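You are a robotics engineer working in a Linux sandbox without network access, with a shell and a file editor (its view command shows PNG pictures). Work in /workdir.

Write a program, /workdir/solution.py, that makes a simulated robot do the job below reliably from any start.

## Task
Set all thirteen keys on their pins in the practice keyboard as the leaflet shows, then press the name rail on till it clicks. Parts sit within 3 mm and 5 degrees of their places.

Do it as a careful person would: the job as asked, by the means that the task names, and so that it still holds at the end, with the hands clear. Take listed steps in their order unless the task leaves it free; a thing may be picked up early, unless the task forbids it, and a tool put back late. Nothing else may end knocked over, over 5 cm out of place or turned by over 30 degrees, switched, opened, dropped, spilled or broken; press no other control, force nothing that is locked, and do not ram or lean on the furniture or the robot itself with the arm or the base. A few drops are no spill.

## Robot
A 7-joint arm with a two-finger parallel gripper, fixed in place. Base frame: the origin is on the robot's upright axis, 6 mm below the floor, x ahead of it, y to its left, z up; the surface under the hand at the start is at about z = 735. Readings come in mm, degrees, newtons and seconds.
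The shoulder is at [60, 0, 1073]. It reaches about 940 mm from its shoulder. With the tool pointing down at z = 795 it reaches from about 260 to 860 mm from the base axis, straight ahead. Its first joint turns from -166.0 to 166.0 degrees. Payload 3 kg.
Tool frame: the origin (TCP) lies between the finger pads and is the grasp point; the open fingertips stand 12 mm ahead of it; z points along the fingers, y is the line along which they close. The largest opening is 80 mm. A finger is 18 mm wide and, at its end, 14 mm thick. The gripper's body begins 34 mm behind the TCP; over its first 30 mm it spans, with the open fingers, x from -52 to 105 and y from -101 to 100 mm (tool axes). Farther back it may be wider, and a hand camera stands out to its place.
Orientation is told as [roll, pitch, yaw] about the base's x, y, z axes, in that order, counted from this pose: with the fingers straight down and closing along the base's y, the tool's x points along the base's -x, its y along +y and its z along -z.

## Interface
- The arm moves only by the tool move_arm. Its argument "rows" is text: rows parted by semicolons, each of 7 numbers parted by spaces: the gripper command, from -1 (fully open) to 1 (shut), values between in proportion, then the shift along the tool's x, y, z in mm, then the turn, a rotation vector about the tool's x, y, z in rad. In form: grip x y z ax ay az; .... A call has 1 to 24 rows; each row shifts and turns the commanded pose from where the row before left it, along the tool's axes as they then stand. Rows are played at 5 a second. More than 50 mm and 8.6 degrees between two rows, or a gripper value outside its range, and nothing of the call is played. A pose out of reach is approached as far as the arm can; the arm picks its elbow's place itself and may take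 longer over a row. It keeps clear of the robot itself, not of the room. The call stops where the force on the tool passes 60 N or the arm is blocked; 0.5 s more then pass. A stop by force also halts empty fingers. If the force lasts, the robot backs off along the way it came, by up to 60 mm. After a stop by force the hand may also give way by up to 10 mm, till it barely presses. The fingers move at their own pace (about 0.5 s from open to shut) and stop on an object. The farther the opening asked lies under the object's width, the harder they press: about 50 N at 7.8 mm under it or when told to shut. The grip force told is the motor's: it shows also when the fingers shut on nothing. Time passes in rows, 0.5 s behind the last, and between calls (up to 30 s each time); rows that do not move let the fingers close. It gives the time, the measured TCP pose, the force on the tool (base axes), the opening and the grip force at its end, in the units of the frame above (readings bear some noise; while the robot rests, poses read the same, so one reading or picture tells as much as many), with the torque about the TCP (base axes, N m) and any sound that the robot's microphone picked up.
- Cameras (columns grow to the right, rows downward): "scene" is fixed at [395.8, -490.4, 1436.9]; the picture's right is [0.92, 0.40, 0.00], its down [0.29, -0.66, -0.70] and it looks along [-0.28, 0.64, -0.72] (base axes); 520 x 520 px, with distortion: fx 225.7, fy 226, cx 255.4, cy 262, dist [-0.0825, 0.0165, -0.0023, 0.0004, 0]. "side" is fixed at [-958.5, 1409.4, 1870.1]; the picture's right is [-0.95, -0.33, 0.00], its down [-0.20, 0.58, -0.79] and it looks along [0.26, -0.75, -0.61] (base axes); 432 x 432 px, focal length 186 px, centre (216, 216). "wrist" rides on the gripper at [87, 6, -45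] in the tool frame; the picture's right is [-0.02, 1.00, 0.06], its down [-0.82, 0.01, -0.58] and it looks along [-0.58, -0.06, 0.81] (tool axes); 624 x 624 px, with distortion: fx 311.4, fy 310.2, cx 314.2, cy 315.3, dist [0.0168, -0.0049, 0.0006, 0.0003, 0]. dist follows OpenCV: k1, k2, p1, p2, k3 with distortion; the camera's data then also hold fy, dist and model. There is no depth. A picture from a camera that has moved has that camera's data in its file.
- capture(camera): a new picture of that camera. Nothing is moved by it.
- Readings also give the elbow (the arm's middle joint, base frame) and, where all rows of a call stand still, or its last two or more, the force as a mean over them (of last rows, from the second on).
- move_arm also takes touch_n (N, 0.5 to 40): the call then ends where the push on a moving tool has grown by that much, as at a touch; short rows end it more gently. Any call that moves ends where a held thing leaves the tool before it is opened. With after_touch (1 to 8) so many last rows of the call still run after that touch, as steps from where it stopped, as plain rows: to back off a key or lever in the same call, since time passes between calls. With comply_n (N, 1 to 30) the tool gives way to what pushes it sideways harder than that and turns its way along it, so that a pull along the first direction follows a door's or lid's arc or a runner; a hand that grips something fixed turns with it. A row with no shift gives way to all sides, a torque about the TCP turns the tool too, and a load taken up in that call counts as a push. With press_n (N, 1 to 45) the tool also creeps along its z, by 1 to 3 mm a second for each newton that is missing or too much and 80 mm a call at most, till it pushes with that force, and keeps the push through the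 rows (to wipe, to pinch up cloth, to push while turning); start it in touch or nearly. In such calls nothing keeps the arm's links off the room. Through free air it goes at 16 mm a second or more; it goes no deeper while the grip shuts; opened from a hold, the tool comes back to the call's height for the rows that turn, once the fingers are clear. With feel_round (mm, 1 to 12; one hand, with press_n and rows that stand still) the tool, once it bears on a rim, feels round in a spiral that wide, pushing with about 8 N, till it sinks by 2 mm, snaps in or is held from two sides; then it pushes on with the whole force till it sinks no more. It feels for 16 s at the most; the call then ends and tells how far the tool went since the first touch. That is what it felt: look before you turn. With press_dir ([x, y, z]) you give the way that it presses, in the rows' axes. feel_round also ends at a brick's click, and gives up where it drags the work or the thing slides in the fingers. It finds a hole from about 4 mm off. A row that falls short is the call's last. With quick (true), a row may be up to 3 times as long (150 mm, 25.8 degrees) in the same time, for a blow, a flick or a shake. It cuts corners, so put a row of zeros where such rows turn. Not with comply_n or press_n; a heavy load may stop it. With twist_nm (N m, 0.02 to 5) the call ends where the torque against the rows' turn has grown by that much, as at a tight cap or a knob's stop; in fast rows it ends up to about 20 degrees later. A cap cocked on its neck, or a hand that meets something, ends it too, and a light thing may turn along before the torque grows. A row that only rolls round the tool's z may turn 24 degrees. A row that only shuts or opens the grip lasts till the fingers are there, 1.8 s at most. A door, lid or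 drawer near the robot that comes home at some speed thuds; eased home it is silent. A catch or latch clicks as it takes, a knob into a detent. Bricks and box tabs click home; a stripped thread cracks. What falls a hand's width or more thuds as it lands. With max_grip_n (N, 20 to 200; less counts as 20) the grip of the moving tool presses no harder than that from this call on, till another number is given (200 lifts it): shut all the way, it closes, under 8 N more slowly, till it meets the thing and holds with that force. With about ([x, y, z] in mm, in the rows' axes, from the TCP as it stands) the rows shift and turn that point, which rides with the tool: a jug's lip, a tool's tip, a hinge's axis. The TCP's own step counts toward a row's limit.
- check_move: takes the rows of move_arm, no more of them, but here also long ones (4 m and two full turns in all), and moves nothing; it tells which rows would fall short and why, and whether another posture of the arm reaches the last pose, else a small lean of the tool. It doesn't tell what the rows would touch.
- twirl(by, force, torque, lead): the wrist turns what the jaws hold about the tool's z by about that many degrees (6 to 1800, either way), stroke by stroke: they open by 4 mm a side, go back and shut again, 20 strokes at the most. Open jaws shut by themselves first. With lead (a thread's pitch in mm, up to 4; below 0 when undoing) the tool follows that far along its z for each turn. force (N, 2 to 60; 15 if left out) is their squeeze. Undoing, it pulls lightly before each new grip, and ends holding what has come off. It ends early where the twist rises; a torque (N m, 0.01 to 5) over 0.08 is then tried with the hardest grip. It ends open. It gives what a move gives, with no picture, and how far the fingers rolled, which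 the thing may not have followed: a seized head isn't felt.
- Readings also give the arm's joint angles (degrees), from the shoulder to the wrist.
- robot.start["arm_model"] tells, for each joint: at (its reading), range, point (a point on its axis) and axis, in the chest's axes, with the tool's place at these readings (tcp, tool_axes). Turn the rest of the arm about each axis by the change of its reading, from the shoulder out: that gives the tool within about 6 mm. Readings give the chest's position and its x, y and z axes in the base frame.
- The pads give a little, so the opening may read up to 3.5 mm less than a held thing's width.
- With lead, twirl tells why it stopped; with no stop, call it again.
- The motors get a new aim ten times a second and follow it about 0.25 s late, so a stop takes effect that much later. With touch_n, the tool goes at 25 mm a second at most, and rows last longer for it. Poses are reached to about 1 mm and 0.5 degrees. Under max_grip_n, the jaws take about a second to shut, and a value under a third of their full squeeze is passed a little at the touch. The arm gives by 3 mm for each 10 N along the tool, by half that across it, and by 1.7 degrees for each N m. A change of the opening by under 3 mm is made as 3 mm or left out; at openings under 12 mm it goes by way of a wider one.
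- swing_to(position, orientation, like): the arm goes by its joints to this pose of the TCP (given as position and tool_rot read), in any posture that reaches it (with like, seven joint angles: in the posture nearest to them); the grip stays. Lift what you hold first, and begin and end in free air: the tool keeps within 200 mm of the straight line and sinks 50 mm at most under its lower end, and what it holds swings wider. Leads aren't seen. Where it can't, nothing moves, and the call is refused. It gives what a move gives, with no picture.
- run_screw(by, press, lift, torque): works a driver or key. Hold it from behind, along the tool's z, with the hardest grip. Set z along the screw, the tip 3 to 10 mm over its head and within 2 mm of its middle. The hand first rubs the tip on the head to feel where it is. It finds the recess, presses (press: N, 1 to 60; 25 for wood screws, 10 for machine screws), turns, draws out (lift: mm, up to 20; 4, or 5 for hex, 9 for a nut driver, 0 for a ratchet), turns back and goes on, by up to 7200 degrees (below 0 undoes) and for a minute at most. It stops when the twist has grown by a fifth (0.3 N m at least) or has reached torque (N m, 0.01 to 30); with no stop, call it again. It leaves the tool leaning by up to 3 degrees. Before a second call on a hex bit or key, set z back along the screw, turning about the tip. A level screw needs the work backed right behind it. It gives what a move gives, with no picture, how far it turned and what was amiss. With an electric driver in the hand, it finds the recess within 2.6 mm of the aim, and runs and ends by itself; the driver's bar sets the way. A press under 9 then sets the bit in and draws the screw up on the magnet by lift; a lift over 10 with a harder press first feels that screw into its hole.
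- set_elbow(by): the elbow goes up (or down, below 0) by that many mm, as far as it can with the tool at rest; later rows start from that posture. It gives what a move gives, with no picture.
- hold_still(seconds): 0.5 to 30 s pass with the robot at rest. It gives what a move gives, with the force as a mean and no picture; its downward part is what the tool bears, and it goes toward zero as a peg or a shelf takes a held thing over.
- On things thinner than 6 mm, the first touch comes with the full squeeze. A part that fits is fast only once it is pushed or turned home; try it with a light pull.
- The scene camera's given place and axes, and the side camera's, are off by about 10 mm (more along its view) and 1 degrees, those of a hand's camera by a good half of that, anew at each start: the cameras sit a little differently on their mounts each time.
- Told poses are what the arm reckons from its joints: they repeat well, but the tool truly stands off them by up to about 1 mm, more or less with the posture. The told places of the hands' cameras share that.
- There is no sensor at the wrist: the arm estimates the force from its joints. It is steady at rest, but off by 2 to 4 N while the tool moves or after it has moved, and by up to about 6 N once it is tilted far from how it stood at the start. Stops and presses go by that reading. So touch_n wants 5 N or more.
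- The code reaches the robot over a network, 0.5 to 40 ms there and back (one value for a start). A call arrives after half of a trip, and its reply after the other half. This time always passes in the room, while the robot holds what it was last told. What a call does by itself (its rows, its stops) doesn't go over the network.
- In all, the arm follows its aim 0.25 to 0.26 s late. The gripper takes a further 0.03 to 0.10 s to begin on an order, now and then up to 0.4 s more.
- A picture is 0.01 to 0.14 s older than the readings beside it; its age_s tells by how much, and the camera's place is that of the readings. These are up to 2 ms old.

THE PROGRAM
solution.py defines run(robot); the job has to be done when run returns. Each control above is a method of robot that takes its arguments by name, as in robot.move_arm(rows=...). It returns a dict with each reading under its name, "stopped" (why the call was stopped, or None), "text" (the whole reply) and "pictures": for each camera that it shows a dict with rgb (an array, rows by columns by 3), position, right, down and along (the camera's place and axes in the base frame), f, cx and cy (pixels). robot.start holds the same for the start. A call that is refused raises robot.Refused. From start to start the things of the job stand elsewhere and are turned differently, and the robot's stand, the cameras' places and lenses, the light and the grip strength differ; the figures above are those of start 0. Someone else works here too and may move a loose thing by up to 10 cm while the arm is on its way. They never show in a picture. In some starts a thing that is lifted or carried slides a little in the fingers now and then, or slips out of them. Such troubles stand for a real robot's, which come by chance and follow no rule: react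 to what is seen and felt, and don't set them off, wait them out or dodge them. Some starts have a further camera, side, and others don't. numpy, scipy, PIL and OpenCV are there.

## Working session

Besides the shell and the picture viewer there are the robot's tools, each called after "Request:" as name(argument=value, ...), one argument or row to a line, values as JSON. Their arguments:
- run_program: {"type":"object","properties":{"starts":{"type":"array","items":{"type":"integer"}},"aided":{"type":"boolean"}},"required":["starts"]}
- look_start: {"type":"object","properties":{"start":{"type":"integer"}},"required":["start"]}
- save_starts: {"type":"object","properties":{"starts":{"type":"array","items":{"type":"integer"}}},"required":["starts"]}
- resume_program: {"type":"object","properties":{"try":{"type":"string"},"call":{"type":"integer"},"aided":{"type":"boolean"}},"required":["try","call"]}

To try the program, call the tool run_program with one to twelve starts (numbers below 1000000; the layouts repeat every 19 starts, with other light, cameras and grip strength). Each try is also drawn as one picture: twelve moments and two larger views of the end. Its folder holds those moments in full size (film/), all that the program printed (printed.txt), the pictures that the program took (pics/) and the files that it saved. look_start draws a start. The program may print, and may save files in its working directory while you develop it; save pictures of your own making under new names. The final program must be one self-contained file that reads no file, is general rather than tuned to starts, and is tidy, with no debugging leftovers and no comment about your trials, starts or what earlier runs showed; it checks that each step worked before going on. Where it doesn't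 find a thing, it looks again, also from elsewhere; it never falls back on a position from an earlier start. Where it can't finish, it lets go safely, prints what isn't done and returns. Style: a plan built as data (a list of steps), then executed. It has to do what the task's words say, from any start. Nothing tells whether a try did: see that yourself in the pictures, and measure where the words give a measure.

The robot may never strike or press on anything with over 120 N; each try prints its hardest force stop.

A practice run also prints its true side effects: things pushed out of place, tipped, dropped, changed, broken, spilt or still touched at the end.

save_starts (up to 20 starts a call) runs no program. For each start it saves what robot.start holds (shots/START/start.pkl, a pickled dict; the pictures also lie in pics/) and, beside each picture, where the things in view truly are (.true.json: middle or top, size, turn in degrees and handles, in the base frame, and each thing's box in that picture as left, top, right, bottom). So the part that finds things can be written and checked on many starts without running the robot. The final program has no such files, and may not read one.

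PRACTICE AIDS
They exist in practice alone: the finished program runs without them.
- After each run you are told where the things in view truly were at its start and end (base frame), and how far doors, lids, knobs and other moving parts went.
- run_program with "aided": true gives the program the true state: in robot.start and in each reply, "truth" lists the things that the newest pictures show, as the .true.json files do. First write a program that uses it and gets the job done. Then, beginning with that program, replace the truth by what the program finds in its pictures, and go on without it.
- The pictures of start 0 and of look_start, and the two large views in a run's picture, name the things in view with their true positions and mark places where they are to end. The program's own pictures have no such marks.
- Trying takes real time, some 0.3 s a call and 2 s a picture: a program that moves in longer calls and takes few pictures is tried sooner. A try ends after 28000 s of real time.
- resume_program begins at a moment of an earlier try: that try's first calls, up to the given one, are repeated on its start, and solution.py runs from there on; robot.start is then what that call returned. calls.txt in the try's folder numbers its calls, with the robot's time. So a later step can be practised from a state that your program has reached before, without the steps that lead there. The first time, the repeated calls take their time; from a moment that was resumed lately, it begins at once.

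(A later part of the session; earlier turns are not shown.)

```bash
cd /workdir && cat src/d_fit.py src/e_find.py
```

```text
# ---------------------------------------------------------------- fitting bodies to pictures

FREE = (10, 10, 10, 10, 10, 10)


def edge_matches(body, views, others, reach, step):
    """For the body's visible edge points: pixels per unit of its twist, pixels to go, clearness."""
    places, ways, _ = body.shape.edges(step)
    places, ways = apply(body.T, places), ways @ body.T[:3, :3].T
    found = [(np.zeros((0, 6)), np.zeros(0), np.zeros(0))]
    for view in views:
        seen = view.sees(places, [body, *others])
        if seen.any():
            points = places[seen]
            pixels, normals = view.edge_normals(points, ways[seen])
            nudged = view.project(points + 0.1 * body.T[:3, :3].T[:, None])
            gain = 10 * ((nudged - pixels) * normals).sum(2).T
            lever = np.radians(np.cross(apply(inverse(body.T), points), gain))
            span = np.clip(reach * np.linalg.norm(gain, axis=1), 1.5, 30)
            found.append((np.c_[gain, lever], *view.nearest_edges(pixels, normals, span)))
    return [np.concatenate(column) for column in zip(*found)]


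def fit(body, views, others=(), reaches=(4, 3, 2, 1.5, 1), doubt=FREE, step=5):
    """Moves the body onto the pictures' edges; doubt is how unsure its pose is, as a twist.

    Gives the moved body and the share of its visible edges that the pictures confirm.
    """
    first, firmness, share = body.T, 1 / np.square(doubt, dtype=float), 0.0
    for reach in reaches:
        rates, gaps, clear = edge_matches(body, views, others, reach, step)
        if len(gaps) < 12:
            return body, 0.0
        slack = np.maximum(0.4 * reach * np.linalg.norm(rates[:, :3], axis=1), 0.5)
        pull, change = firmness * twist_of(inverse(body.T) @ first), np.zeros(6)
        for _ in range(4):
            weights = 0.3 * clear / (1 + ((gaps - rates @ change) / slack) ** 2) / slack ** 2
            change = np.linalg.solve(rates.T @ (weights[:, None] * rates) + np.diag(firmness),
                                     rates.T @ (weights * gaps) + pull)
        body = body.at(body.T @ twist(change))
        share = float(np.mean(clear * (np.abs(gaps - rates @ change) < 2 * slack)))
    return body, share


def hues(colours):
    """Colours as two numbers that do not depend on the brightness."""
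    logs = np.log(np.asarray(colours, float) + 25)
    return logs @ np.array([[0.707, 0.408], [-0.707, 0.408], [0.0, -0.816]])


def find_frame(view, shape, level, fitted=()):
    """Finds the frame by its row of coloured dots, which lies at about this level.

    fitted are the parts in it, with poses in the frame. Gives the frame, or None.
    """
    dots = np.array([middle for _, middle, _ in shape.discs])
    pitch, grid = dots[1, 0] - dots[0, 0], np.arange(-640, 640, 2.0)
    plane = np.c_[lattice(grid, grid) + view.eye[:2], np.full(len(grid) ** 2, level)]
    pixels = view.project(plane)
    flat = (read_image(view.image, pixels) * view.frames(pixels)[:, None]).reshape(len(grid), -1, 3)
    tint = flat - 0.7 * flat.mean(2, keepdims=True)
    blob = np.linalg.norm(cv2.GaussianBlur(tint, None, 2) - cv2.GaussianBlur(tint, None, 4), axis=2)
    peaks = np.flatnonzero((blob == cv2.dilate(blob, np.ones((7, 7)))) & (blob > 3))
    spots = plane[peaks[np.argsort(-blob.flat[peaks])[:400]]]
    apart = np.linalg.norm(spots[:, None] - spots, axis=2) / (4 * pitch)
    i, j = np.nonzero((apart > 0.82) & (apart < 1.2))
    if len(i) == 0:
        return None
    strides = np.tile((spots[j] - spots[i]) / 4, (4, 1))
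    middles = np.tile(spots[i], (4, 1)) + strides * np.repeat([0.5, 1.5, 2.5, 3.5], len(i))[:, None]
    ring = np.array([[4.5, 0, 0], [-4.5, 0, 0], [0, 4.5, 0], [0, -4.5, 0]])
    rows = middles[:, None] + strides[:, None] * (np.arange(8) - 3.5)[:, None]
    seen, wanted = hues(view.colours(rows[:, :, None] + ring).mean(2)), hues(DOT_COLOURS)
    seen, wanted = (seen - seen.mean(1, keepdims=True)).reshape(-1, 16), (wanted - wanted.mean(0)).ravel()
    likeness = seen @ unit(wanted) / np.hypot(np.linalg.norm(seen, axis=1), 0.3)
    best, best_share = None, 0.42
    for k in np.argsort(-likeness)[:8]:
        if likeness[k] > 0.6 and best_share < 0.55:
            middle = view.eye + (middles[k] - view.eye) * pitch / np.linalg.norm(strides[k])
            T = pose(place=middle) @ turn(z=heading(strides[k])) @ shift(*-dots.mean(0))
            frame, share = fit(Body("frame", shape, T), [view], [part.at(T @ part.T) for part in fitted],
                               (6, 5, 4, 3, 2, 1.5, 1, 1), (10, 10, 10, 1, 1, 5))
            if share > best_share:
                best, best_share = frame, share
    return best


def solve_mount(views, frames):
    """From the unscaled frame as found in each view: the mount's error, the frame's pose, its
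    scale, and by how much each view disagrees."""
    marks = lattice([-80, 80], [-120, 40], [30])
    seen = [apply(inverse(view.T) @ frame.T, marks) for view, frame in zip(views, frames)]

    def misses(x):
        wanted = apply(frames[0].T @ twist(x[6:12]), x[12] * marks)
        return np.array([apply(view.told @ twist(x[:6]), x[12] * points) - wanted
                         for view, points in zip(views, seen)])

    x = least_squares(lambda x: np.r_[misses(x).ravel(), 0.05 * x[:3], 0.5 * x[3:6]],
                      np.r_[np.zeros(12), 1.0], loss="soft_l1", f_scale=0.5).x
    return twist(x[:6]), frames[0].T @ twist(x[6:12]), x[12], np.linalg.norm(misses(x), axis=2).mean(1)


# ---------------------------------------------------------------- finding loose parts

CELL = np.array([1.5, 2.0, 2.0])
CERTAIN, SURE, LIKELY, POSSIBLE = 0.47, 0.42, 0.35, 0.25  # how well the pictures bear out a fit
LIGHT_PAINTS = ("ivory", "wood")
POSTURES = [turn(z=flip) @ turn(y=roll) for flip in (0, 180) for roll in (0, 90, 180, -90)]


def kind_of(name):
    return "natural" if name in NATURALS else name


def upper_roll(part):
    """The roll, from the part's top, to the long face that lies uppermost."""
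    return max((0, 90, 180, -90), key=lambda roll: (part.T @ turn(y=roll))[2, 2])


def stands(part):
    return abs(part.T[2, 1]) > 0.8


class Sighting:
    """A view without the known bodies, and the long straight edges that are left in it."""

    def __init__(self, view, known):
        self.view, size = view, view.image.shape[1::-1]
        grid = lattice(*(np.arange(1.5, count, 4) for count in size))
        clear = view.sees(view.eye + 2000 * view.rays(grid), known).reshape(-1, (size[1] + 2) // 4).T
        clear = cv2.erode(cv2.resize(clear.astype(np.uint8), size), np.ones((7, 7))) > 0
        self.matrix = np.r_[np.c_[np.diag(view.focal), view.centre], [[0, 0, 1]]]
        self.image = cv2.undistort(np.where(clear[..., None], view.image, np.float32("nan")), self.matrix, view.lens)
        logs = (105 * np.log(1 + view.image / 25)).astype(np.uint8)
        found = [cv2.createLineSegmentDetector().detect(logs[:, :, channel].copy())[0] for channel in (0, 1)]
        ends = np.concatenate([np.zeros((1, 1, 4))] + [f for f in found if f is not None]).reshape(-1, 2, 2)
        column, row = np.clip(ends.mean(1), 0, np.subtract(size, 1)).astype(int).T
        keep = (np.linalg.norm(ends[:, 0] - ends[:, 1], axis=1) > 0.11 * view.focal[0]) & clear[row, column]
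        self.rays = view.rays(ends).reshape(-1, 2, 3)[keep]
        self.normals, self.middles = unit(np.cross(self.rays[:, 0], self.rays[:, 1])), unit(self.rays.sum(1))

    def confirms(self, lines):
        """Which lines in space, each given by its two ends, lie on one of the edges."""
        ends = unit(lines - self.view.eye)
        on = (np.abs(ends @ self.normals.T) < 0.005).all(1)
        within = unit(ends.sum(1)) @ self.middles.T > (self.middles * self.rays[:, 0]).sum(1)
        return (on & within).any(1)

    def layers(self, origin, counts):
        """The colours that the picture gives to a block of cells, by z, y and x."""
        P = self.matrix @ (inverse(self.view.T) @ origin)[:3] * [*CELL, 1]
        return np.array([cv2.warpPerspective(self.image, np.c_[P[:, :2], P[:, 3] + k * P[:, 2]], tuple(counts[:2]),
                                             flags=cv2.INTER_LINEAR | cv2.WARP_INVERSE_MAP, borderValue=(np.nan,) * 3)
                         for k in range(counts[2])])


def lines_in_space(sightings, level):
    """Straight edges near the table that several views agree on, the surest first, each with an eye."""
    found = []
    for own in sightings:
        lines, sources = [np.zeros((0, 2, 3))], [np.zeros(0, int)]
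        for other in sightings:
            depths = (other.normals @ (other.view.eye - own.view.eye)) / (own.rays @ other.normals.T + 1e-9)
            heights = own.view.eye[2] + depths * own.rays[:, :, 2:] - level
            i, j = np.nonzero(((heights > -4) & (heights < 110) & (depths > 0) & (depths < 560)).all(1)
                              & (np.abs(own.normals @ other.normals.T) < 0.985))
            lines.append(own.view.eye + depths[i, :, j][..., None] * own.rays[i])
            sources.append(i)
        lines, sources = np.concatenate(lines), np.concatenate(sources)
        lengths = np.linalg.norm(lines[:, 1] - lines[:, 0], axis=1)
        slopes = np.abs(lines[:, 1, 2] - lines[:, 0, 2]) / lengths
        keep = (lengths > 40) & (lengths < 255) & (slopes < 0.5)
        lines, sources, lengths, slopes = lines[keep], sources[keep], lengths[keep], slopes[keep]
        votes = sum(other.confirms(lines) for other in sightings)
        worth = (votes + lengths / 150 - np.minimum(20 * slopes, 1)
                 - np.minimum(np.abs(lines[:, :, 2].mean(1) - level - 22) / 25, 1))
        for source in np.unique(sources[votes > 1]):
            best = np.where((sources == source) & (votes > 1), worth, -9).argmax()
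            found.append((worth[best], lines[best], own.view.eye))
    return [entry[1:] for entry in sorted(found, key=lambda entry: -entry[0])]


def evidence(sightings, origin, counts, grey):
    """For each cell of a block, how much it looks like an edge along y, an edge along x, and light."""
    total, seen = 0, 0
    for sighting in sightings:
        colours = sighting.layers(origin, counts)
        bright = colours @ np.float32([1 / 3] * 3)
        marks = []
        for axis in (2, 1):
            change = np.roll(colours, 1, axis) - np.roll(colours, -1, axis)
            contrast = (change * change) @ np.float32([1, 1, 1]) / (17 + bright) ** 2
            marks.append(contrast / (contrast + 0.06))
        marks = np.array([*marks, np.tanh(3 * np.log((bright + 1) / np.float32(grey)))])
        valid = np.isfinite(marks)
        total, seen = total + np.where(valid, marks, 0), seen + valid.astype(np.float32)
    return total / np.maximum(seen, 2)


@functools.lru_cache(None)
def stencil(shape, posture):
    """What the shape, lying so, asks of a block's evidence: rows of (mark, z, y, x), and weights."""
    body = Body("", shape, POSTURES[posture])
    places, ways, _ = shape.edges(12)
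    places, ways = apply(body.T, places), np.abs(ways @ body.T[:3, :3].T)
    upper = (body.distance(places + UP) > 0.5) & ~body.hides(1000 * UP, places + UP) & (ways[:, 2] < 0.1)
    places, crosswise = places[upper], (ways[upper, 0] > ways[upper, 1]).astype(int)
    weights = np.array([0.55, 0.45])[crosswise] / np.bincount(crosswise)[crosswise]
    faces, lightness = upper_faces(body, 40)
    cells = np.round((np.r_[places, faces] - body.corners.min(0)) / CELL).astype(int)
    return (np.c_[np.r_[crosswise, np.full(len(faces), 2)], cells[:, ::-1]],
            np.r_[weights, 0.15 * lightness / len(faces)])


def upper_faces(body, step):
    """Points along the middle of the faces that lie uppermost, with 1 for light paint, -1 for dark."""
    up = np.argmax(np.abs(body.T[2, :3]) * [1, 0, 1])
    points, lightness = [], []
    for paint, low, high in zip(body.shape.paints, body.shape.low, body.shape.high):
        for y in spaced(max(low[1], body.shape.least[1] + 28), min(high[1], body.shape.most[1] - 20), step):
            point = np.array([low[0] + high[0], 2 * y, low[2] + high[2]]) / 2
            point[up] = high[up] if body.T[2, up] > 0 else low[up]
            points.append(point)
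            lightness.append(1 if paint in LIGHT_PAINTS else -1)
    return apply(body.T, points), np.array(lightness)


def guesses_along(line, sightings, shapes, grey):
    """The ways for a part to have this line as an edge, each with a score, the likeliest first."""
    along, length = unit(line[1] - line[0]), np.linalg.norm(line[1] - line[0])
    across = unit(np.cross(along, UP))
    half = np.ceil([42, 256 - length / 2, 42] / CELL).astype(int)
    origin = pose(np.c_[across, along, np.cross(across, along)], line.mean(0)) @ shift(*-half * CELL)
    counts, play = 2 * half - [0, 0, 5], np.round([4, 10 - length / 2, 5] / CELL).astype(int)
    marks, guesses = evidence(sightings, origin, counts, grey), []
    for (name, shape), posture in itertools.product(shapes.items(), range(len(POSTURES))):
        cells, weights = stencil(shape, posture)
        size = cells[:, :0:-1].max(0)
        first = np.maximum(half - size - play, 0)
        wide, long, high = np.minimum(half + play + 1, counts - size) - first
        if long > 0 and (name != "rail" or posture < 2):
            scores = sum(np.float32(weight) * marks[mark, z:z + high, y:y + long, x:x + wide]
                         for (mark, z, y, x), weight in zip(cells + [0, *first[::-1]], weights))
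            corner = CELL * (first + np.unravel_index(scores.argmax(), scores.shape)[::-1])
            lying = Body(name, shape, POSTURES[posture])
            guesses.append((scores.max(), lying.at(origin @ shift(*corner - lying.corners.min(0)) @ lying.T)))
    return sorted(guesses, key=lambda guess: -guess[0])


def judge(body, views, others):
    """How surely, from 0 to 1, the pictures show the body, and how much of them it explains."""
    places, ways, _ = body.shape.edges(4)
    long = np.abs(ways[:, 1]) > 0.999
    places, ways = apply(body.T, places), ways @ body.T[:3, :3].T
    hits, looks = np.zeros(len(places)), np.zeros(len(places))
    for view in views:
        seen = view.sees(places, [body, *others])
        if seen.any():
            slack = np.maximum(0.5 * view.focal[0] / np.linalg.norm(places[seen] - view.eye, axis=1), 1)
            gaps, clear = view.nearest_edges(*view.edge_normals(places[seen], ways[seen]), 2 * slack)
            hits[seen] += clear * np.exp(-0.5 * (gaps / slack) ** 2)
            looks[seen] += 1
    shares = [hits[group].sum() / (looks[group].sum() + reserve) for group, reserve in ((long, 23), (~long, 5))]
    return float(np.sqrt(np.prod(shares))), float((hits - 0.25 * looks) @ np.where(long, 1, 3))


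def best_fit(guesses, views, others, reaches, doubt, favour=1.0):
    """Fits each guess to the views. Gives the one that explains most of them, and how sure that is.

    The first guess counts favour times as much.
    """
    fits = [fit(guess, views, others, reaches, doubt, 3)[0] for guess in guesses]
    sureness, explained = np.transpose([judge(body, views, others) for body in fits])
    explained[0] *= favour
    return fits[explained.argmax()], sureness[explained.argmax()]


def twins(part, shapes):
    """All ways for a part of this kind to have its long bar where this one has it."""
    def bar(shape):
        longest = np.argmax((shape.high - shape.low)[:, 1])
        return shift(*(shape.low + shape.high)[longest] * [0.5, 0, 0.5])

    return [Body(name, shape, part.T @ bar(part.shape) @ posture @ inverse(bar(shape)))
            for name, shape in shapes.items() if kind_of(name) == kind_of(part.name) for posture in POSTURES]


def on_best_face(rail, views, others, favour=1.0):
    """The rail, which is nearly square in section, as it is or rolled onto its next face."""
    guesses = [rail, rail.at(rail.T @ turn(y=90))]
    return best_fit(guesses, views, others, (4, 3, 2, 1.5, 1), (2,) * 6, favour)[0]


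def likeliest_part(guesses, views, others, shapes):
    """The best of the guesses and of the parts that look like it, and how sure that is."""
    part, _ = best_fit(guesses, views, others, (3, 2, 1.5, 1), (3, 3, 3, 2, 8, 2))
    part, sureness = best_fit(twins(part, shapes), views, others, (2, 1), (2,) * 6)
    if part.name in ("high C", "rail") or part.name in NATURALS and upper_roll(part):
        rails = [on_best_face(Body("rail", shapes["rail"], part.T @ shift(y=y)), views, others) for y in (-4, 0, 4)]
        return best_fit([part, *rails], views, others, (1,), (2,) * 6)
    return part, sureness


def find_in_fingers(held, views, others):
    """Finds a held part, last known at this pose on the tool, that may have slid or turned since.

    Gives it with its pose on the tool now, and how sure that is.
    """
    pads, view = shift(z=FINGERTIP - 3), views[-1]
    doubt = (1, 4, 3, 3, 0.7, 0.5) if abs(held.T[1, 0]) > 0.5 else (3, 4, 1, 0.5, 0.7, 3)
    best = (-np.inf, held, 0.0)
    for x, z, tilt in itertools.product(range(-15, 16, 5), (0, 2.5), range(-24, 25, 4)):
        guess = held.at(view.tool @ pads @ shift(x, 0, z) @ turn(y=tilt) @ inverse(pads) @ held.T)
        part = fit(guess, [view], (), (3, 2, 1.5, 1, 0.7, 0.5, 0.4)[2 * (x == z == tilt == 0):], doubt, 3)[0]
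        found = part.at(inverse(view.tool) @ part.T)
        slide = twist_of(inverse(pads) @ found.T @ inverse(held.T) @ pads)
        if found.distance(lattice([-6, 6], [0], [3, FINGERTIP - 1])).min() < 0 and slide[2] > -8:
            sureness, explained = np.mean([judge(found.at(each.tool @ found.T), [each], others) for each in views], 0)
            worth = explained * (1 - min(0.05 * np.linalg.norm(slide[[0, 2, 4]]), 0.25))
            best = max(best, (worth, found, sureness), key=lambda entry: entry[0])
    return best[1:]


def find_parts(sightings, known, shapes, wanted, level, grey, enough):
    """Looks for loose parts of the wanted kinds; grey lies between the light paints and the dark.

    Naturals come back under the name of a key of like outline.
    """
    views, wanted = [sighting.view for sighting in sightings], list(wanted)
    found, tried = [], []
    for line, eye in lines_in_space(sightings, level):
        middle = line.mean(0)
        if not wanted or len(tried) > 20 + 6 * len(views):
            break
        if any(part.hides(eye, np.array([2 * middle - eye]), grown=5)[0] for part in found):
            continue
        if any(body.distance(line).max() < 3 for body in known):
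            continue
        if any(np.abs(np.cross(line - old[0], unit(old[1] - old[0]))).max() < 8
               and np.linalg.norm(middle - old.mean(0)) < 60 for old in tried):
            continue
        tried.append(line)
        outlines = {name: shapes[name] for name in ("C", "D", "E", "high C", "sharp", "rail")}
        near = nearest_views(views, middle)
        guesses = guesses_along(line, [s for s in sightings if s.view in near], outlines, grey)
        guesses = [part for score, part in guesses[:9] if score > max(0.6, guesses[0][0] - 0.12)
                   and part.corners[:, 2].min() > level - BOARD_THICKNESS - 5]
        if guesses:
            part, sureness = likeliest_part(guesses, near, known + found, outlines)
            if sureness > enough and kind_of(part.name) in wanted and is_real(part, near, known + found, level, grey):
                wanted.remove(kind_of(part.name))
                found.append(part)
    return found


def overlaps(part, others):
    return any(other.distance(part.core()).min() < 0 for other in others)


def is_real(part, views, others, level, grey):
    """Whether a part can rest at this pose, rather than being made up of other things' edges."""
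    places = part.shape.edges(4)[0]
    points = apply(part.T, places)
    gaps = np.min([other.distance(points) for other in others], axis=0)
    borne = places[np.minimum(gaps, points[:, 2] - level) < 3.5, 1]
    if overlaps(part, others) or gaps.min() < -3.5 or len(borne) == 0:
        return False
    if part.name == "sharp" and gaps.min() < 3.5 and np.median(cap_brightness(part, views)) > grey:
        return False
    return abs(part.T[2, 1]) > 0.99 or borne.min() < 30 and borne.max() > -30


def differ(body, other, limit):
    """Whether two poses of a body are farther apart than so many mm or degrees."""
    return np.abs(twist_of(inverse(body.T) @ other.T)).max() > limit


def nearest_views(views, place, count=6):
    return sorted((view for view in views if view.frames(view.project(place), -60)),
                  key=lambda view: np.linalg.norm(view.eye - place))[:count]


def name_costs(key, views, others, shapes):
    """How badly each natural's outline and dot colour suit this key."""
    views = nearest_views(views, key.place)
    explained = np.array([judge(fit(Body(name, shapes[name], key.T), views, others, (2, 1), (2,) * 6)[0],
                                views, others)[1] for name in NATURALS])
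    costs = 5 * (1 - explained / max(explained.max(), 1))
    _, middle, radius = key.shape.discs[0]
    ring = [middle + 0.72 * radius * turn(z=angle)[:3, 0] for angle in range(0, 360, 30)]
    points = apply(key.T, [middle + [0, 2.3 * radius, 0], *ring])
    tints = [hues(view.colours(points)) for view in views
             if view.sees(points, others).all() and unit(view.eye - points[0]) @ key.T[:3, 2] > 0.25]
    if tints:
        tint = np.median([tint[1:] - tint[0] for tint in tints], axis=(0, 1))
        costs += np.minimum([angle_between(tint, hue) / 40 for hue in hues(DOT_COLOURS)], 2)
    return costs


def cap_brightness(sharp, views):
    """How light a sharp's cap looks in each view. An empty slot has like edges, but not its black."""
    low, high = sharp.shape.low[-1], sharp.shape.high[-1]
    sides = apply(sharp.T, lattice([low[0] + 1.5, high[0] - 1.5], spaced(low[1], high[1], 10), [high[2] - 1]))
    return [view.colours(sides).reshape(2, -1).mean(1).max() for view in views]


def rail_uprightness(rail, views, others):
    """Above 0 where the name stands above the rail's middle and the holes are on its underside."""
    half, votes = rail.shape.most, 0.0
    for view, side in itertools.product(views, (-1, 1)):
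        towards = unit(view.eye - rail.place) @ rail.T[:3, :3]
        weights = np.maximum(side * towards - 0.25, 0) * 300 / np.linalg.norm(view.eye - rail.place)
        heights = np.linspace(-0.65, 0.65, 27)
        name = apply(rail.T, half * lattice([1.01 * side], np.linspace(-0.5, 0.5, 60), heights))
        if weights[0] > 0 and view.sees(name, others).all():
            profile = np.log(view.colours(name)[:, 1] + 25).reshape(60, -1).mean(0)
            votes += weights[0] * 2 * np.mean(profile * np.sign(heights))
        spots = apply(rail.T, half * lattice([0], [-0.913, 0.913, -0.83, 0.83], [1.01 * side]))
        if weights[2] > 0 and view.sees(spots, others).all():
            logs = np.log(view.colours(spots).mean(1) + 25)
            votes -= weights[2] * side * (np.mean(logs[2:] - logs[:2]) - 0.08)
    return votes
```

```bash
cd /workdir && cat src/g_arm.py src/h_eye.py src/i_scene.py
```

```text
# ---------------------------------------------------------------- the arm

PLAY = np.array([0.8, 0.8, 0.5, 0.3, 0.3, 0.3])  # how far the tool wanders in the slack of the joints


class Setback(Exception):
    """A step did not go as planned."""


class Arm:
    """Moves the tool by poses in the base frame."""

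    def __init__(self, robot):
        self.robot, self.state, self.model = robot, robot.start, robot.start["arm_model"]
        self.chest = np.array(self.state["chest position"], float)
        self.shoulder = self.chest + self.model["point"][0]
        self.aim, self.asked, self.clicked = self.pose, 80.0, False
        self.hub = self.aim[:3, 3]  # a place over the table with room all round

    @property
    def pose(self):
        axes = Rotation.from_euler("xyz", self.state["tool_rot"], degrees=True).as_matrix()
        return pose(axes, self.state["position"]) @ POINTING_DOWN

    @property
    def opening(self):
        return float(self.state["opening"])

    def to_polar(self, T):
        """A pose as bearing, radius and height round the first joint, spin, and two of lean."""
        out = T[:3, 3] - self.shoulder
        axes = (turn(z=-heading(out)) @ T)[:3, :3]
        lean = unit(np.cross(-UP, axes[:, 2])) * angle_between(-UP, axes[:, 2])
        spin = wrap(heading(-turn(*-lean)[:3, :3] @ axes[:, 0]) - 45) + 45
        return np.array([heading(out), np.hypot(*out[:2]), T[2, 3], spin, *lean[:2]])

    def from_polar(self, polar):
        bearing, radius, height, spin, *lean = polar
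        return (shift(*self.shoulder[:2], height) @ turn(z=bearing) @ shift(radius)
                @ turn(*lean) @ turn(z=spin) @ POINTING_DOWN)

    def stretch(self, T):
        """About how far the wrist is from the shoulder at this pose."""
        flange = apply(T, [0, 0, -207]) - self.shoulder
        side = unit(np.cross(UP, flange))
        return float(np.linalg.norm(flange + 88 * unit(np.cross(side, T[:3, 2]))))

    def eased(self, T, spare=0):
        """This pose, moved towards or away from the robot till it is in reach with so much to spare."""
        bearing, radius, *rest = self.to_polar(T)
        radius = max(radius, 130 + 207 * T[:3, 2] @ turn(z=bearing)[:3, 0])
        for _ in range(25):
            T = self.from_polar([bearing, radius, *rest])
            stretch = self.stretch(T)
            excess = stretch - np.clip(stretch, 200 + spare, 713 - spare)
            if abs(excess) < 0.5:
                break
            radius -= excess
        return T

    def _forward(self, joints):
        T, points, axes = pose(place=self.chest), [], []
        for angle, at, point, axis in zip(joints, *(self.model[key] for key in ("at", "point", "axis"))):
            points.append(apply(T, point))
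            axes.append(T[:3, :3] @ axis)
            R = turn(*(angle - at) * np.array(axis))[:3, :3]
            T = T @ pose(R, point - R @ point)
        T = T @ pose(np.transpose(self.model["tool_axes"]), self.model["tcp"])
        return T, np.r_[np.radians(np.cross(axes, T[:3, 3] - points)).T, 4 * np.transpose(axes)]

    def posture(self, T):
        """Joint angles, elbow up and clear of the joints' ends, that reach this pose, or None."""
        bearing, _, _, spin, _, _ = self.to_polar(T)
        if not (195 < self.stretch(T) < 714 and -112 < spin < 203):
            return None
        low, high = np.transpose(self.model["range"]) + np.outer([1, -1], [5, 5, 120, 2, 50, 6, 5])
        joints = np.array([bearing, 20, 0, 120, 0, 40, -spin])
        for count in range(40):
            now, rates = self._forward(joints)
            miss = np.r_[T[:3, 3] - now[:3, 3], 4 * twist_of(T @ inverse(now))[3:]]
            if np.linalg.norm(miss) < 1:
                return joints
            ease = np.array([1, 1, 0.05 if count < 12 else 1, 1, 1, 1, 1])[:, None] * rates.T
            change = ease @ np.linalg.solve(rates @ ease + 0.05 * np.eye(6), miss)
            joints = np.clip(joints + change * min(1, 25 / np.abs(change).max()), low, high)
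        return None

    def reaches(self, *poses):
        return all(self.posture(T) is not None for T in poses)

    def play(self, poses, rest=0, **options):
        """Goes through the poses, one a row. Gives False where the arm stopped before the last."""
        poses = list(poses)
        poses += [poses[-1] if poses else self.aim] * rest
        for first in range(0, len(poses), 24):
            rows = []
            for T in poses[first:first + 24]:
                change = twist_of(inverse(self.aim) @ T)
                row = [1 - self.asked / 40, *change[:3], *np.radians(change[3:])]
                rows.append(" ".join(f"{value:.5f}" for value in row))
                self.aim = T
            try:
                self.state = self.robot.move_arm(rows="; ".join(rows), **options)
            except self.robot.Refused as refusal:
                self.aim = self.pose
                raise Setback(f"a move was refused: {refusal}") from refusal
            self.clicked |= bool(re.search("heard:.*(snap|click)", self.state["text"]))
            if self.state["stopped"] or "out of reach" in self.state["text"]:
                self.aim = self.pose
                return False
        return True

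    @staticmethod
    def steps(path, pace):
        """Cuts a path, a pose for each number from 0 to 1, into rows of at most this length."""
        count = 1
        while True:
            poses = [path(k / count) for k in range(count + 1)]
            changes = np.array([twist_of(inverse(a) @ b) for a, b in zip(poses, poses[1:])])
            excess = max(np.linalg.norm(changes[:, :3], axis=1).max() / pace,
                         np.linalg.norm(changes[:, 3:], axis=1).max() / 8)
            if excess <= 1:
                return poses[1:] if excess > 1e-4 else []
            if count > 400:
                raise Setback("no smooth way to a pose")
            count = max(count + 1, int(count * excess))

    def straight(self, start, goal, pace=40):
        change = twist_of(inverse(start) @ goal)
        return self.steps(lambda share: start @ twist(share * change), pace)

    def crossing(self, start, goal, pace=45):
        """Rows that turn the tool the way that its last joint allows, nearing the hub while it turns."""
        a, b = self.to_polar(start), self.to_polar(goal)

        def path(share):
            polar, place = a + share * (b - a), (start + share * (goal - start))[:2, 3]
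            inwards = self.hub[:2] - place
            detour = np.sin(np.pi * share) * min(abs(b[3] - a[3]), 120) / 2
            out = place + detour * inwards / max(np.linalg.norm(inwards), 100) - self.shoulder[:2]
            polar[:2] = heading(out), np.hypot(*out)
            return self.eased(self.from_polar(polar))

        return self.steps(path, pace)

    def go(self, rows, rest=1):
        """Plays rows through free air, and learns from where the tool comes to rest."""
        if not self.play(rows, rest):
            raise Setback(f"the arm stopped: {self.state['stopped'] or 'out of reach'}")
        miss = twist_of(inverse(self.aim) @ self.pose)
        self.aim = self.aim @ twist(miss - 0.7 * np.clip(miss, -PLAY, PLAY))

    def slide(self, goal, pace=40, rest=1):
        self.go(self.straight(self.aim, goal, pace), rest)

    def travel(self, goal, height, pace=45):
        """Rises to this height, goes over to above the goal and sinks onto it."""
        start, end = (self.eased(raised(T, max(height - T[2, 3], 0))) for T in (self.aim, goal))
        self.go(self.straight(self.aim, start, pace) + self.crossing(start, end, pace))
        self.straighten_elbow()
        self.slide(goal, pace)

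    def feel(self, *goals, pace=4, touch=6):
        """Creeps through these poses. Gives False where it touched something before the last."""
        rows = [row for a, b in zip([self.aim, *goals], goals) for row in self.straight(a, b, pace)]
        return self.play(rows, rest=1, touch_n=touch)

    def ease_off(self):
        """Ends a press gently, and rises."""
        self.play([], rest=10, press_n=2)
        self.aim = self.pose
        self.slide(raised(self.aim, 30), pace=10)

    def set_opening(self, opening):
        self.asked = float(np.clip(opening, 0, 80))
        self.play([], rest=1)

    def straighten_elbow(self):
        """Brings the elbow back up, bit by bit, where it has wandered sideways."""
        now, wanted = np.array(self.state["joint angles"]), self.posture(self.aim)
        if wanted is None or abs(wanted[2] - now[2]) < 10:
            return
        angles = Rotation.from_matrix((self.aim @ POINTING_DOWN)[:3, :3]).as_euler("xyz", degrees=True)
        for like in np.linspace(now, wanted, 2 + int(np.abs(wanted - now).max() / 30))[1:]:
            try:
                self.state = self.robot.swing_to(position=self.aim[:3, 3].tolist(),
                                                 orientation=angles.tolist(), like=like.tolist())
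            except self.robot.Refused:
                break
            if self.state["stopped"]:
                self.aim = self.pose
                raise Setback(f"the arm stopped: {self.state['stopped']}")
        self.go([])


# ---------------------------------------------------------------- the wrist camera

TABLE_GUESS = 735.0
CALIBRATION_VIEWS = [  # the camera's place in the frame, the way it faces, the tool's pitch and roll
    ((0, -175, 230), 90, 0, 0), ((130, -130, 220), 140, 0, 0), ((160, -20, 230), 185, 0, 0),
    ((70, 60, 260), 240, 10, 0), ((0, -50, 260), 90, 30, 0), ((-130, -130, 220), 40, 0, 0),
    ((-130, -30, 250), 0, 10, 0), ((-70, -150, 250), 90, 5, 20), ((70, -150, 250), 90, 5, -20),
    ((0, -250, 190), 90, -18, 0)]


class Eye:
    """Takes pictures with the wrist camera, from where they are wanted."""

    def __init__(self, arm):
        self.arm, self.mount = arm, Mount()
        picture = arm.robot.start["pictures"]["wrist"]
        self.told = inverse(arm.pose) @ View(picture, self.mount).told

    @property
    def on_tool(self):
        return self.told @ self.mount.error

    def shoot(self):
        view = View(self.arm.robot.capture(camera="wrist")["pictures"]["wrist"], self.mount)
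        view.tool = view.told @ inverse(self.told)
        view.covers = [Body("hand", hand_shape(self.arm.opening), view.tool)]
        return view

    def tool_pose(self, place, facing, pitch, roll=0.0):
        """The tool's pose that has the camera at this place, or as near to it as is in easy reach."""
        T = turn(z=facing) @ turn(x=roll) @ turn(y=pitch) @ POINTING_DOWN
        return self.arm.eased(pose(place=place - apply(T, self.on_tool[:3, 3])) @ T, 20)

    def shoot_from(self, T, height):
        self.arm.travel(T, height)
        return self.shoot()

    def look(self, place, target, height):
        """A picture of the target from about this place, with little turning of the hand."""
        spin, options = self.arm.to_polar(self.arm.aim)[3], []
        for facing, pitch in itertools.product(range(0, 360, 15), (0, 12, 24)):
            T = self.tool_pose(place, facing, pitch)
            camera = T @ self.on_tool
            aside = angle_between(camera[:3, :3] @ [0, -0.15, 1], target - camera[:3, 3])
            cost = (max(aside, 10) + 0.3 * pitch + 0.3 * np.linalg.norm(camera[:3, 3] - place)
                    + 0.1 * abs(self.arm.to_polar(T)[3] - spin))
            options.append((cost, T))
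        for _, T in sorted(options, key=lambda option: option[0]):
            if self.arm.reaches(T):
                return self.shoot_from(T, height)
        raise Setback("no pose to look from")

    def search_frame(self, shape, level, fitted=()):
        """Looks down from high up, farther and farther round the robot, till the frame shows."""
        bearing = self.arm.to_polar(self.arm.aim)[0]
        for radius, aside in itertools.product((450, 600), (0, 35, -35, 70, -70, 110, -110)):
            polar = [np.clip(bearing + aside, -130, 130), radius, level + 330, 0, 0, 15]
            view = self.shoot_from(self.arm.from_polar(polar), level + 250)
            frame = find_frame(view, shape, level + DOT_ROW_Z, fitted)
            if frame:
                shrink = (level - view.eye[2]) / (frame.place[2] - view.eye[2])
                place = view.eye + shrink * (frame.place - view.eye)
                return pose(place=place) @ turn(z=heading(frame.T[:, 0]))
        raise Setback("the key frame is not to be seen")

    def calibrate(self):
        """Finds how the camera truly sits from views all round the frame.

        Gives the frame's pose, the kit's scale and the views.
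        """
        shape, level = frame_shape(1.0), TABLE_GUESS + BOARD_THICKNESS
        for _ in range(3):
            about, views, frames = self.search_frame(shape, level), [], []
            for place, facing, pitch, roll in CALIBRATION_VIEWS:
                T = self.tool_pose(apply(about, place), heading(about[:, 0]) + facing, pitch, roll)
                if self.arm.reaches(T):
                    view = self.shoot_from(T, level + 140)
                    frame = find_frame(view, shape, level + DOT_ROW_Z)
                    if frame:
                        views.append(view)
                        frames.append(frame)
            if len(views) >= 6:
                error, T, scale, misses = solve_mount(views, frames)
                if (misses < 1.5).sum() >= max(6, len(views) - 1) and misses[-1] < 3:
                    self.mount.error = error
                    return T, scale, views
        raise Setback("the views of the key frame do not agree")


# ---------------------------------------------------------------- what lies where

SURVEY = [(-130, -230), (-330, -200), (-480, -60), (-340, 20), (-200, -20),
          (200, -20), (340, 20), (480, -60), (330, -200), (130, -230)]
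WIDER_SURVEY = [(100, -60), (260, -90), (420, -130), (600, 0), (540, -240), (280, -330), (0, -330),
                (-280, -330), (-540, -240), (-600, 0), (-420, -130), (-260, -90), (-100, -60), (0, 30)]
ON_THE_BOARD = (4, 4, 0.5, 0.1, 0.1, 1.5)


def levelled(T):
    return pose(place=T[:3, 3]) @ turn(z=heading(T[:, 0]))


class Bench:
    """What the robot knows of the frame, the loose parts and the fitted ones."""

    def __init__(self, eye):
        self.eye = eye
        T, self.scale, views = eye.calibrate()
        self.frame = Body("frame", frame_shape(self.scale), levelled(T))
        self.layout, self.level, self.shapes = self.frame.T, T[2, 3], part_shapes(self.scale)
        self.loose, self.fitted, self.name_costs = [], {}, {}
        eye.arm.hub = apply(T, [0, -30, 0])
        floor = apply(T, self.scale * lattice([-40, 0, 40], [60, 70], [21]))
        self.grey = 1.05 * np.median(np.concatenate(
            [view.colours(floor).mean(1)[view.sees(floor, [self.frame])] for view in views]))

    @property
    def keyboard(self):
        return [self.frame] + [part.at(self.frame.T @ part.T) for part in self.fitted.values()]

    def others(self, part=None):
        return self.keyboard + [other for other in self.loose if other is not part]

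    @property
    def ceiling(self):
        return max(body.corners[:, 2].max() for body in self.others())

    def seat(self, place):
        return self.frame.T @ seat_of(place, self.scale)

    def in_frame(self, part):
        return (np.abs(apply(inverse(self.frame.T), part.core())) < self.frame.shape.most + [0, 0, 99]).all(1).any()

    def missing(self):
        """The kinds of the parts whose whereabouts are not known."""
        known = collections.Counter(kind_of(body.name) for body in self.others())
        return list((collections.Counter(natural=8, sharp=5, rail=1) - known).elements())

    def look(self, x, y, target, height=300):
        """A picture of the target from above this point of the layout."""
        place = apply(self.layout, [x, y, max(height, self.ceiling - self.level + 150)])
        return self.eye.look(place, target, self.ceiling + 90)

    def track_frame(self, view, held=()):
        """Fits the frame anew. Gives False where the view does not show it about where it was."""
        whole = Body("keyboard", joined([self.frame.at(np.eye(4)), *self.fitted.values()]), self.frame.T)
        for _ in range(3):
            before = whole.corners
            whole, share = fit(whole, [view], held, (3, 2, 1.5, 1, 0.7, 0.7), ON_THE_BOARD)
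            if np.abs(whole.corners - before).max() < 1.5:
                break
        if share > 0.48:
            self.frame = self.frame.at(levelled(whole.T @ shift(z=35)) @ shift(z=-35))
        return share > 0.48

    def find_frame_again(self):
        self.frame = self.frame.at(self.eye.search_frame(self.frame.shape, self.level, self.fitted.values()))
        x, y, _ = apply(inverse(self.layout), self.frame.place)
        if not self.track_frame(self.look(x, y - 170, self.frame.place, 240)):
            raise Setback("the key frame is not to be made out")

    def track(self, part, views):
        """Fits a loose part anew, or gives False where the views do not show it.

        The part is then forgotten; one that stands in the hand's way only if several views agree.
        """
        level, others = np.abs(part.T[2, :3]), self.others(part)
        doubt = np.r_[4 - 3.3 * level, 0.4 + 2 * level] if len(views) == 1 else FREE
        body = fit(part, views, others, doubt=doubt)[0]
        rolled = part.name == "rail" and not stands(part) and differ(on_best_face(body, views, others, 1.3), body, 45)
        if rolled or judge(body, views, others)[0] < (SURE if len(views) > 1 else POSSIBLE):
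            if len(views) > 1 or not stands(part):
                self.loose.remove(part)
            return False
        part.T = body.T
        return True

    def take_stock(self, views, enough=CERTAIN):
        """Checks the known parts against the views, and looks in them for the missing ones."""
        for part in list(self.loose):
            showing = [view for view in nearest_views(views, part.place)
                       if view.sees(part.core(), self.others(part)).mean() > 0.8]
            if len(showing) > 1 and np.linalg.norm(showing[1].eye - part.place) < 400:
                self.track(part, showing)
        for blanked in (self.others, list):
            if self.missing():
                sightings = [Sighting(view, blanked()) for view in views]
                found = find_parts(sightings, self.others(), self.shapes, self.missing(), self.level, self.grey, enough)
                self.loose += found
                self.identify(found, views)

    def identify(self, parts, views):
        """Tells which side of the rail is its top, and which natural is which."""
        for part in parts:
            if part.name == "rail" and rail_uprightness(part, views, self.others(part)) < 0:
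                part.T = part.T @ turn(y=180)
            if part.name in NATURALS:
                self.name_costs[part] = name_costs(part, views, self.others(part), self.shapes)
        keys = [part for part in self.loose if part.name in NATURALS]
        free = [number for number, name in enumerate(NATURALS) if name not in self.fitted]
        if keys:
            for i, j in zip(*linear_sum_assignment([self.name_costs[key][free] for key in keys])):
                keys[i].name, keys[i].shape = NATURALS[free[j]], self.shapes[NATURALS[free[j]]]

    def survey(self):
        """Looks over the board for missing parts, and then from farther round."""
        views = []
        for points, enough in ((SURVEY, CERTAIN), (WIDER_SURVEY, CERTAIN), ((), SURE)):
            if self.missing():
                views += [self.look(x, y, apply(self.layout, [x, 0.4 * y, 0])) for x, y in points]
                self.take_stock(views[-len(points):], enough)

    def search_round(self, place):
        x, y, _ = apply(inverse(self.layout), place)
        target = apply(self.layout, [x, y, 10])
        self.take_stock([self.look(x + aside, min(y + back, 40), target, 270)
                         for aside, back in ((-130, 40), (-100, -130), (0, -40), (100, -130), (130, 40))])

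    def bare_board(self):
        """Gives a function that tells how far points are from anything but the bare board."""
        xs, ys = np.arange(-560, 560, 4.0), np.arange(-320, 240, 4.0)
        grid = lattice(xs, ys, [0])
        points, back = apply(self.layout, grid), inverse(self.layout)
        views = [self.look(x, -130, apply(self.layout, [x, -30, 0]), 330) for x in (-280, 0, 280)]
        seen = np.array([view.sees(points, self.others()) for view in views])
        tints = np.array([cv2.blur(hues(view.colours(points)).reshape(len(xs), -1, 2), (3, 3)) for view in views])
        tints = tints.reshape(len(views), -1, 2)
        board = np.median(tints[seen & (np.abs(grid) < [350, 110, 1]).all(1)], axis=0)
        bare = (seen & (np.linalg.norm(tints - board, axis=2) < 0.11)).any(0).reshape(len(xs), -1)
        room = 4 * cv2.distanceTransform(np.pad(bare[1:-1, 1:-1], 1).astype(np.uint8), cv2.DIST_L2, 3)

        def room_at(places):
            i, j, _ = np.round((apply(back, places) - grid[0]) / 4).astype(int).T
            return room[np.clip(i, 0, len(xs) - 1), np.clip(j, 0, len(ys) - 1)]

        return room_at
```

```bash
cd /workdir && cat dev/lib.py dev/replay.py dev/ed.py dev/pl.py dev/probe.py; ls runs | tail -50; cat runs/027_start204/printed.txt
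```

```text
import pickle,sys,glob,time,json
sys.path.insert(0,'/workdir/dev')
for f in sorted(glob.glob('/workdir/src/*.py')): exec(compile(open(f).read(),f,'exec'))
from survey2 import truth
np.set_printoptions(suppress=True,precision=2,linewidth=170)
def overlay(v,bodies,k=2,step=2,flip=True,col=(255,255,0),gam=.7,others=()):
    im=cv2.resize((255*(v.image[:,:,::-1]/255)**gam).astype('u1'),None,fx=k,fy=k,interpolation=cv2.INTER_CUBIC)
    for b in bodies:
        P=apply(b.T,b.shape.edges(step)[0]);P=P[v.sees(P,list(bodies)+list(others))]
        for u in v.project(P):
            x,y=((u+.5)*k-.5).round().astype(int);im[y,x]=col
    return np.ascontiguousarray(im[::-1,::-1] if flip else im)
def tool_of(d): return pose(Rotation.from_euler('xyz',d['tool_rot'],degrees=True).as_matrix(),d['position'])@POINTING_DOWN
def tile(ims,cols,out='/workdir/v1.png'):
    ims=list(ims)
    while len(ims)%cols: ims.append(ims[0]*0)
    cv2.imwrite(out,np.vstack([np.hstack(ims[i:i+cols]) for i in range(0,len(ims),cols)]))
def load_view(f,mount=None):
    d=pickle.load(open(f,'rb')); v=View.__new__(View)
    m=Mount(); m.error=d['error']
    v.told=d['told'];v.mount=mount or m;v.tool=d['tool'];v.focal=d['focal'];v.centre=d['centre'];v.lens=d['lens']
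    v.image=cv2.imdecode(d['png'],1).astype(np.float32);v.covers=[Body('hand',hand_shape(d['opening']),v.tool)];v.opening=d['opening']
    return v
def load_run(r):
    F,s,err,told=pickle.load(open(r+'/cal.pkl','rb')); m=Mount(); m.error=err
    return F,s,[load_view(f,m) for f in sorted(glob.glob(r+'/v*.pkl'))]
NAMES={'red':'C','orange':'D','yellow':'E','green':'F','teal':'G','blue':'A','purple':'B','wide':'high C','sharp':'sharp','name':'rail'}
def true_bodies(th,s):
    sh=part_shapes(s);out=[]
    for x in th:
        n=NAMES.get(x['name'].split()[0])
        if n:
            b=Body(n,sh[n],shift(*x['centre'])@turn(z=x['yaw']-(90 if n=='rail' else 0)));b.tilt=x['tilt'];out.append(b)
    return out
class FakeRobot:
    class Refused(Exception): pass
def load_state(f):
    d=pickle.load(open(f,'rb'))
    arm=Arm.__new__(Arm);arm.model=d['model'];arm.chest=d['chest'];arm.shoulder=arm.chest+arm.model['point'][0];arm.aim=d['aim'];arm.asked=d['asked']
    eye=Eye.__new__(Eye);eye.arm=arm;eye.mount=Mount();eye.mount.error=d['error'];eye.told=d['told']
    b=Bench.__new__(Bench);b.eye=eye;b.scale=d['scale'];b.frame=Body('frame',frame_shape(b.scale),d['frame']);b.layout=d['layout'];b.level=d['level'];b.grey=d['grey'];b.shapes=part_shapes(b.scale)
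    b.loose=[];b.name_costs={}
    for n,T,c in d['loose']:
        p=Body(n,b.shapes[n],T);b.loose.append(p);b.name_costs[p]=c
    b.fitted={k:Body(n,b.shapes[n],T) for k,(n,T) in d['fitted'].items()}
    arm.hub=apply(b.layout,[0,-30,0])
    return arm,b,d['place']
def setup(run,call,view=None):
    arm,b,place=load_state('runs/%s/s%04d.pkl'%(run,call));pl=Planner(arm,b)
    if view is not None:
        it=itertools.cycle([load_view('runs/%s/v%03d.pkl'%(run,n)) for n in (view,view+1,view+2)]);b.look=lambda *a:next(it)
    return arm,b,pl,place
def rel(b,p): return twist_of(inverse(b.frame.T)@p.T).round(1)
# offline replay of runs of the final build (pictures + json only)
exec(open('/workdir/dev/lib.py').read())
import os
class Rep:
    def __init__(s,run):
        s.r='/workdir/runs/'+run; rb=FakeRobot(); rb.start=pickle.load(open('/workdir/shots/%s/start.pkl'%run.split('start')[1],'rb'))
        s.arm=Arm(rb); s.eye=Eye(s.arm)
        s.ns=sorted(int(f.split('/')[-1].split('_')[0]) for f in glob.glob(s.r+'/pics/*_wrist.json'))[1:]
        s.it=iter(s.ns); s.eye.shoot_from=s.nxt; s.eye.look=lambda *a:s.nxt()
        s.b=Bench(s.eye)
    def nxt(s,*a):
        s.n=next(s.it); return s.view(s.n)
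    def view(s,n,opening=80):
        d=json.load(open(s.r+'/pics/%03d_wrist.json'%n)); d['rgb']=cv2.imread(s.r+'/pics/%03d_wrist.png'%n)[:,:,::-1]
        v=View(d,s.eye.mount); v.tool=v.told@inverse(s.eye.told); v.covers=[Body('hand',hand_shape(opening),v.tool)]; v.n=n
        return v
def sub(f,a,b):
    s=open(f).read(); assert s.count(a)==1,(f,a,s.count(a)); open(f,'w').write(s.replace(a,b))
import glob,json,sys,numpy as np
r=sys.argv[1];a,b=map(int,sys.argv[2:4])
out=[]
for f in sorted(glob.glob(r+'/pics/*_wrist.json')):
    n=int(f.split('/')[-1][:3])
    if a<=n<=b:
        d=json.load(open(f)); out.append('%d:%s'%(n,','.join(str(int(x)) for x in d['position'])))
print(' '.join(out))
def run(robot):
    print({k: robot.start.get(k) for k in ("time", "position", "tool_rot", "force", "stopped")}, robot.start["text"][-200:])
    robot.capture(camera="scene")
021_start44
021_start45
021_start51
021_start69
021_start84
022_start46
022_start48
022_start49
022_start50
022_start52
022_start53
022_start54
022_start56
023_start100
023_start101
023_start102
023_start103
023_start104
023_start105
023_start106
023_start107
023_start108
023_start109
023_start110
023_start111
024_start112
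024_start113
024_start114
024_start115
024_start116
024_start117
024_start118
024_start2013
024_start3420
024_start47197
024_start581023
024_start902314
027_start117
027_start118
027_start200
027_start201
027_start202
027_start203
027_start204
027_start205
027_start206
027_start207
027_start581023
027_start902314
028_start204
F: no way to take hold of sharp
F: no way to take hold of sharp
F: no way to take hold of sharp
F: no way to take hold of F
F: no way to take hold of F
F: no way to take hold of F
F: no way to take hold of F
F: no way to take hold of F
F: no way to take hold of F
F: no way to take hold of F
F: no way to take hold of F
F: no way to take hold of F
F: no way to take hold of F
F: no way to take hold of F
F: no way to take hold of F
F: no way to take hold of F
Stopped: F could not be seated. Not done: seat F; seat G; seat A; seat B; seat high C; seat C sharp; seat D sharp; seat F sharp; seat G sharp; seat A sharp; check_keys; seat rail; press_rail
```

```bash
cd /workdir && sed -n 125,160p runs/027_start204/calls.txt | cut -c1-220; ls runs/027_start204 runs/028_start204; ls runs/027_start204/film
```

```text
125 207.2 s move_arm
126 208.1 s move_arm
127 208.1 s capture
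128 209.8 s move_arm
129 210.8 s move_arm
130 210.8 s capture
131 215.1 s move_arm
132 216.0 s move_arm
133 216.1 s capture
134 217.5 s move_arm
135 218.6 s move_arm
136 218.7 s capture
137 220.4 s move_arm
138 221.3 s move_arm
139 222.6 s move_arm
140 228.0 s move_arm
141 229.3 s move_arm
142 230.8 s swing_to
143 231.5 s move_arm
144 232.4 s move_arm
145 232.4 s capture
146 237.2 s move_arm
147 237.2 s capture
148 246.6 s move_arm
149 247.5 s move_arm
150 248.5 s move_arm
151 248.5 s capture
152 251.1 s move_arm
153 252.1 s move_arm
154 252.1 s capture
155 257.6 s move_arm
156 258.9 s move_arm
157 260.1 s move_arm
158 260.1 s capture
159 265.2 s move_arm
160 265.2 s capture
runs/027_start204:
calls.txt
film
film.png
pics
printed.txt
solution.py

runs/028_start204:
calls.txt
film
film.png
pics
printed.txt
solution.py
00_0s.png
01_40s.png
02_74s.png
03_161s.png
04_237s.png
05_334s.png
06_498s.png
07_739s.png
08_961s.png
09_1194s.png
10_1416s.png
11_1611s.png
```

```bash
cd /workdir && cp dev/probe.py solution.py && echo ok
```

```text
ok
```

Request:
resume_program(
  try="027_start204",
  call=139,
)

```text
start 204: the program ran to its end; ended at 223 s after 1 calls; force stops 0; side effects: kb e1 is still touched; picture: runs/029_start204/film.png
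truly, at the start (base frame, mm): key frame middle [669.0, 22.0, 776.0], turned -98.0 degrees; red dot key middle [625.0, -221.0, 753.0], turned -98.0 degrees; orange dot key middle [703.0, 324.0, 753.0], turned -98.0 degrees; yellow dot key middle [671.0, 191.0, 753.0], turned 77.0 degrees; green dot key middle [636.0, -123.0, 753.0], turned -97.0 degrees; teal dot key middle [579.0, -436.0, 745.0], turned -90.0 degrees; blue dot key middle [618.0, -269.0, 753.0], turned -98.0 degrees; purple dot key middle [471.0, -206.0, 753.0], turned 8.0 degrees; wide red dot key middle [697.0, 278.0, 753.0], turned -98.0 degrees; sharp key middle [695.0, 222.0, 759.0], turned 80.0 degrees; sharp key middle [648.0, -173.0, 759.0], turned -93.0 degrees; sharp key middle [711.0, 368.0, 759.0], turned -98.0 degrees; sharp key middle [613.0, -311.0, 759.0], turned -98.0 degrees; sharp key middle [493.0, 68.0, 759.0], turned -11.0 degrees; name rail middle [557.0, 340.0, 756.0], turned 80.0 degrees; keyboard project board middle [628.0, 33.0, 738.0], turned -98.0 degrees
truly, at the end (base frame, mm): key frame middle [669.0, 22.0, 776.0], turned -98.0 degrees; red dot key middle [685.0, 99.0, 782.0], turned -98.0 degrees; orange dot key middle [682.0, 77.0, 782.0], turned -98.0 degrees; yellow dot key middle [671.0, 191.0, 783.0], turned 77.0 degrees; green dot key middle [636.0, -123.0, 753.0], turned -97.0 degrees; teal dot key middle [579.0, -436.0, 745.0], turned -90.0 degrees; blue dot key middle [618.0, -269.0, 753.0], turned -98.0 degrees; purple dot key middle [471.0, -206.0, 753.0], turned 8.0 degrees; wide red dot key middle [697.0, 278.0, 753.0], turned -98.0 degrees; sharp key middle [695.0, 222.0, 759.0], turned 80.0 degrees; sharp key middle [648.0, -173.0, 759.0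], turned -93.0 degrees; sharp key middle [711.0, 368.0, 759.0], turned -98.0 degrees; sharp key middle [613.0, -311.0, 759.0], turned -98.0 degrees; sharp key middle [493.0, 68.0, 759.0], turned -11.0 degrees; name rail middle [557.0, 340.0, 756.0], turned 80.0 degrees; keyboard project board middle [628.0, 33.0, 738.0], turned -98.0 degrees
{'time': 222.6, 'position': [768.2, 166.5, 801.7], 'tool_rot': [0.4, 14.6, -13.2], 'force': [0.0, 0.8, -1.9], 'stopped': None} , 71.8, 22.9]
elbow: [371.0, 60.0, 1151.1]
joints allow a turn about the tool's z of: [100.0, -250.0]
chest position: [0.0, 0.2, 1073.0]
chest axes: [[1.0, 0.0, 0.0], [0.0, 1.0, 0.0], [0.0, 0.0, 1.0]]
```

```bash
cd /workdir && cp dev/final_025.py solution.py && echo restored
```

```text
restored
```

Request:
save_starts(
  starts=[204,902314,207],
)

```text
shots/204: start.pkl, pics/000_scene.true.json, pics/000_wrist.true.json, pics/000_side.true.json
shots/902314: start.pkl, pics/000_scene.true.json, pics/000_wrist.true.json, pics/000_side.true.json
shots/207: start.pkl, pics/000_scene.true.json, pics/000_wrist.true.json, pics/000_side.true.json
```

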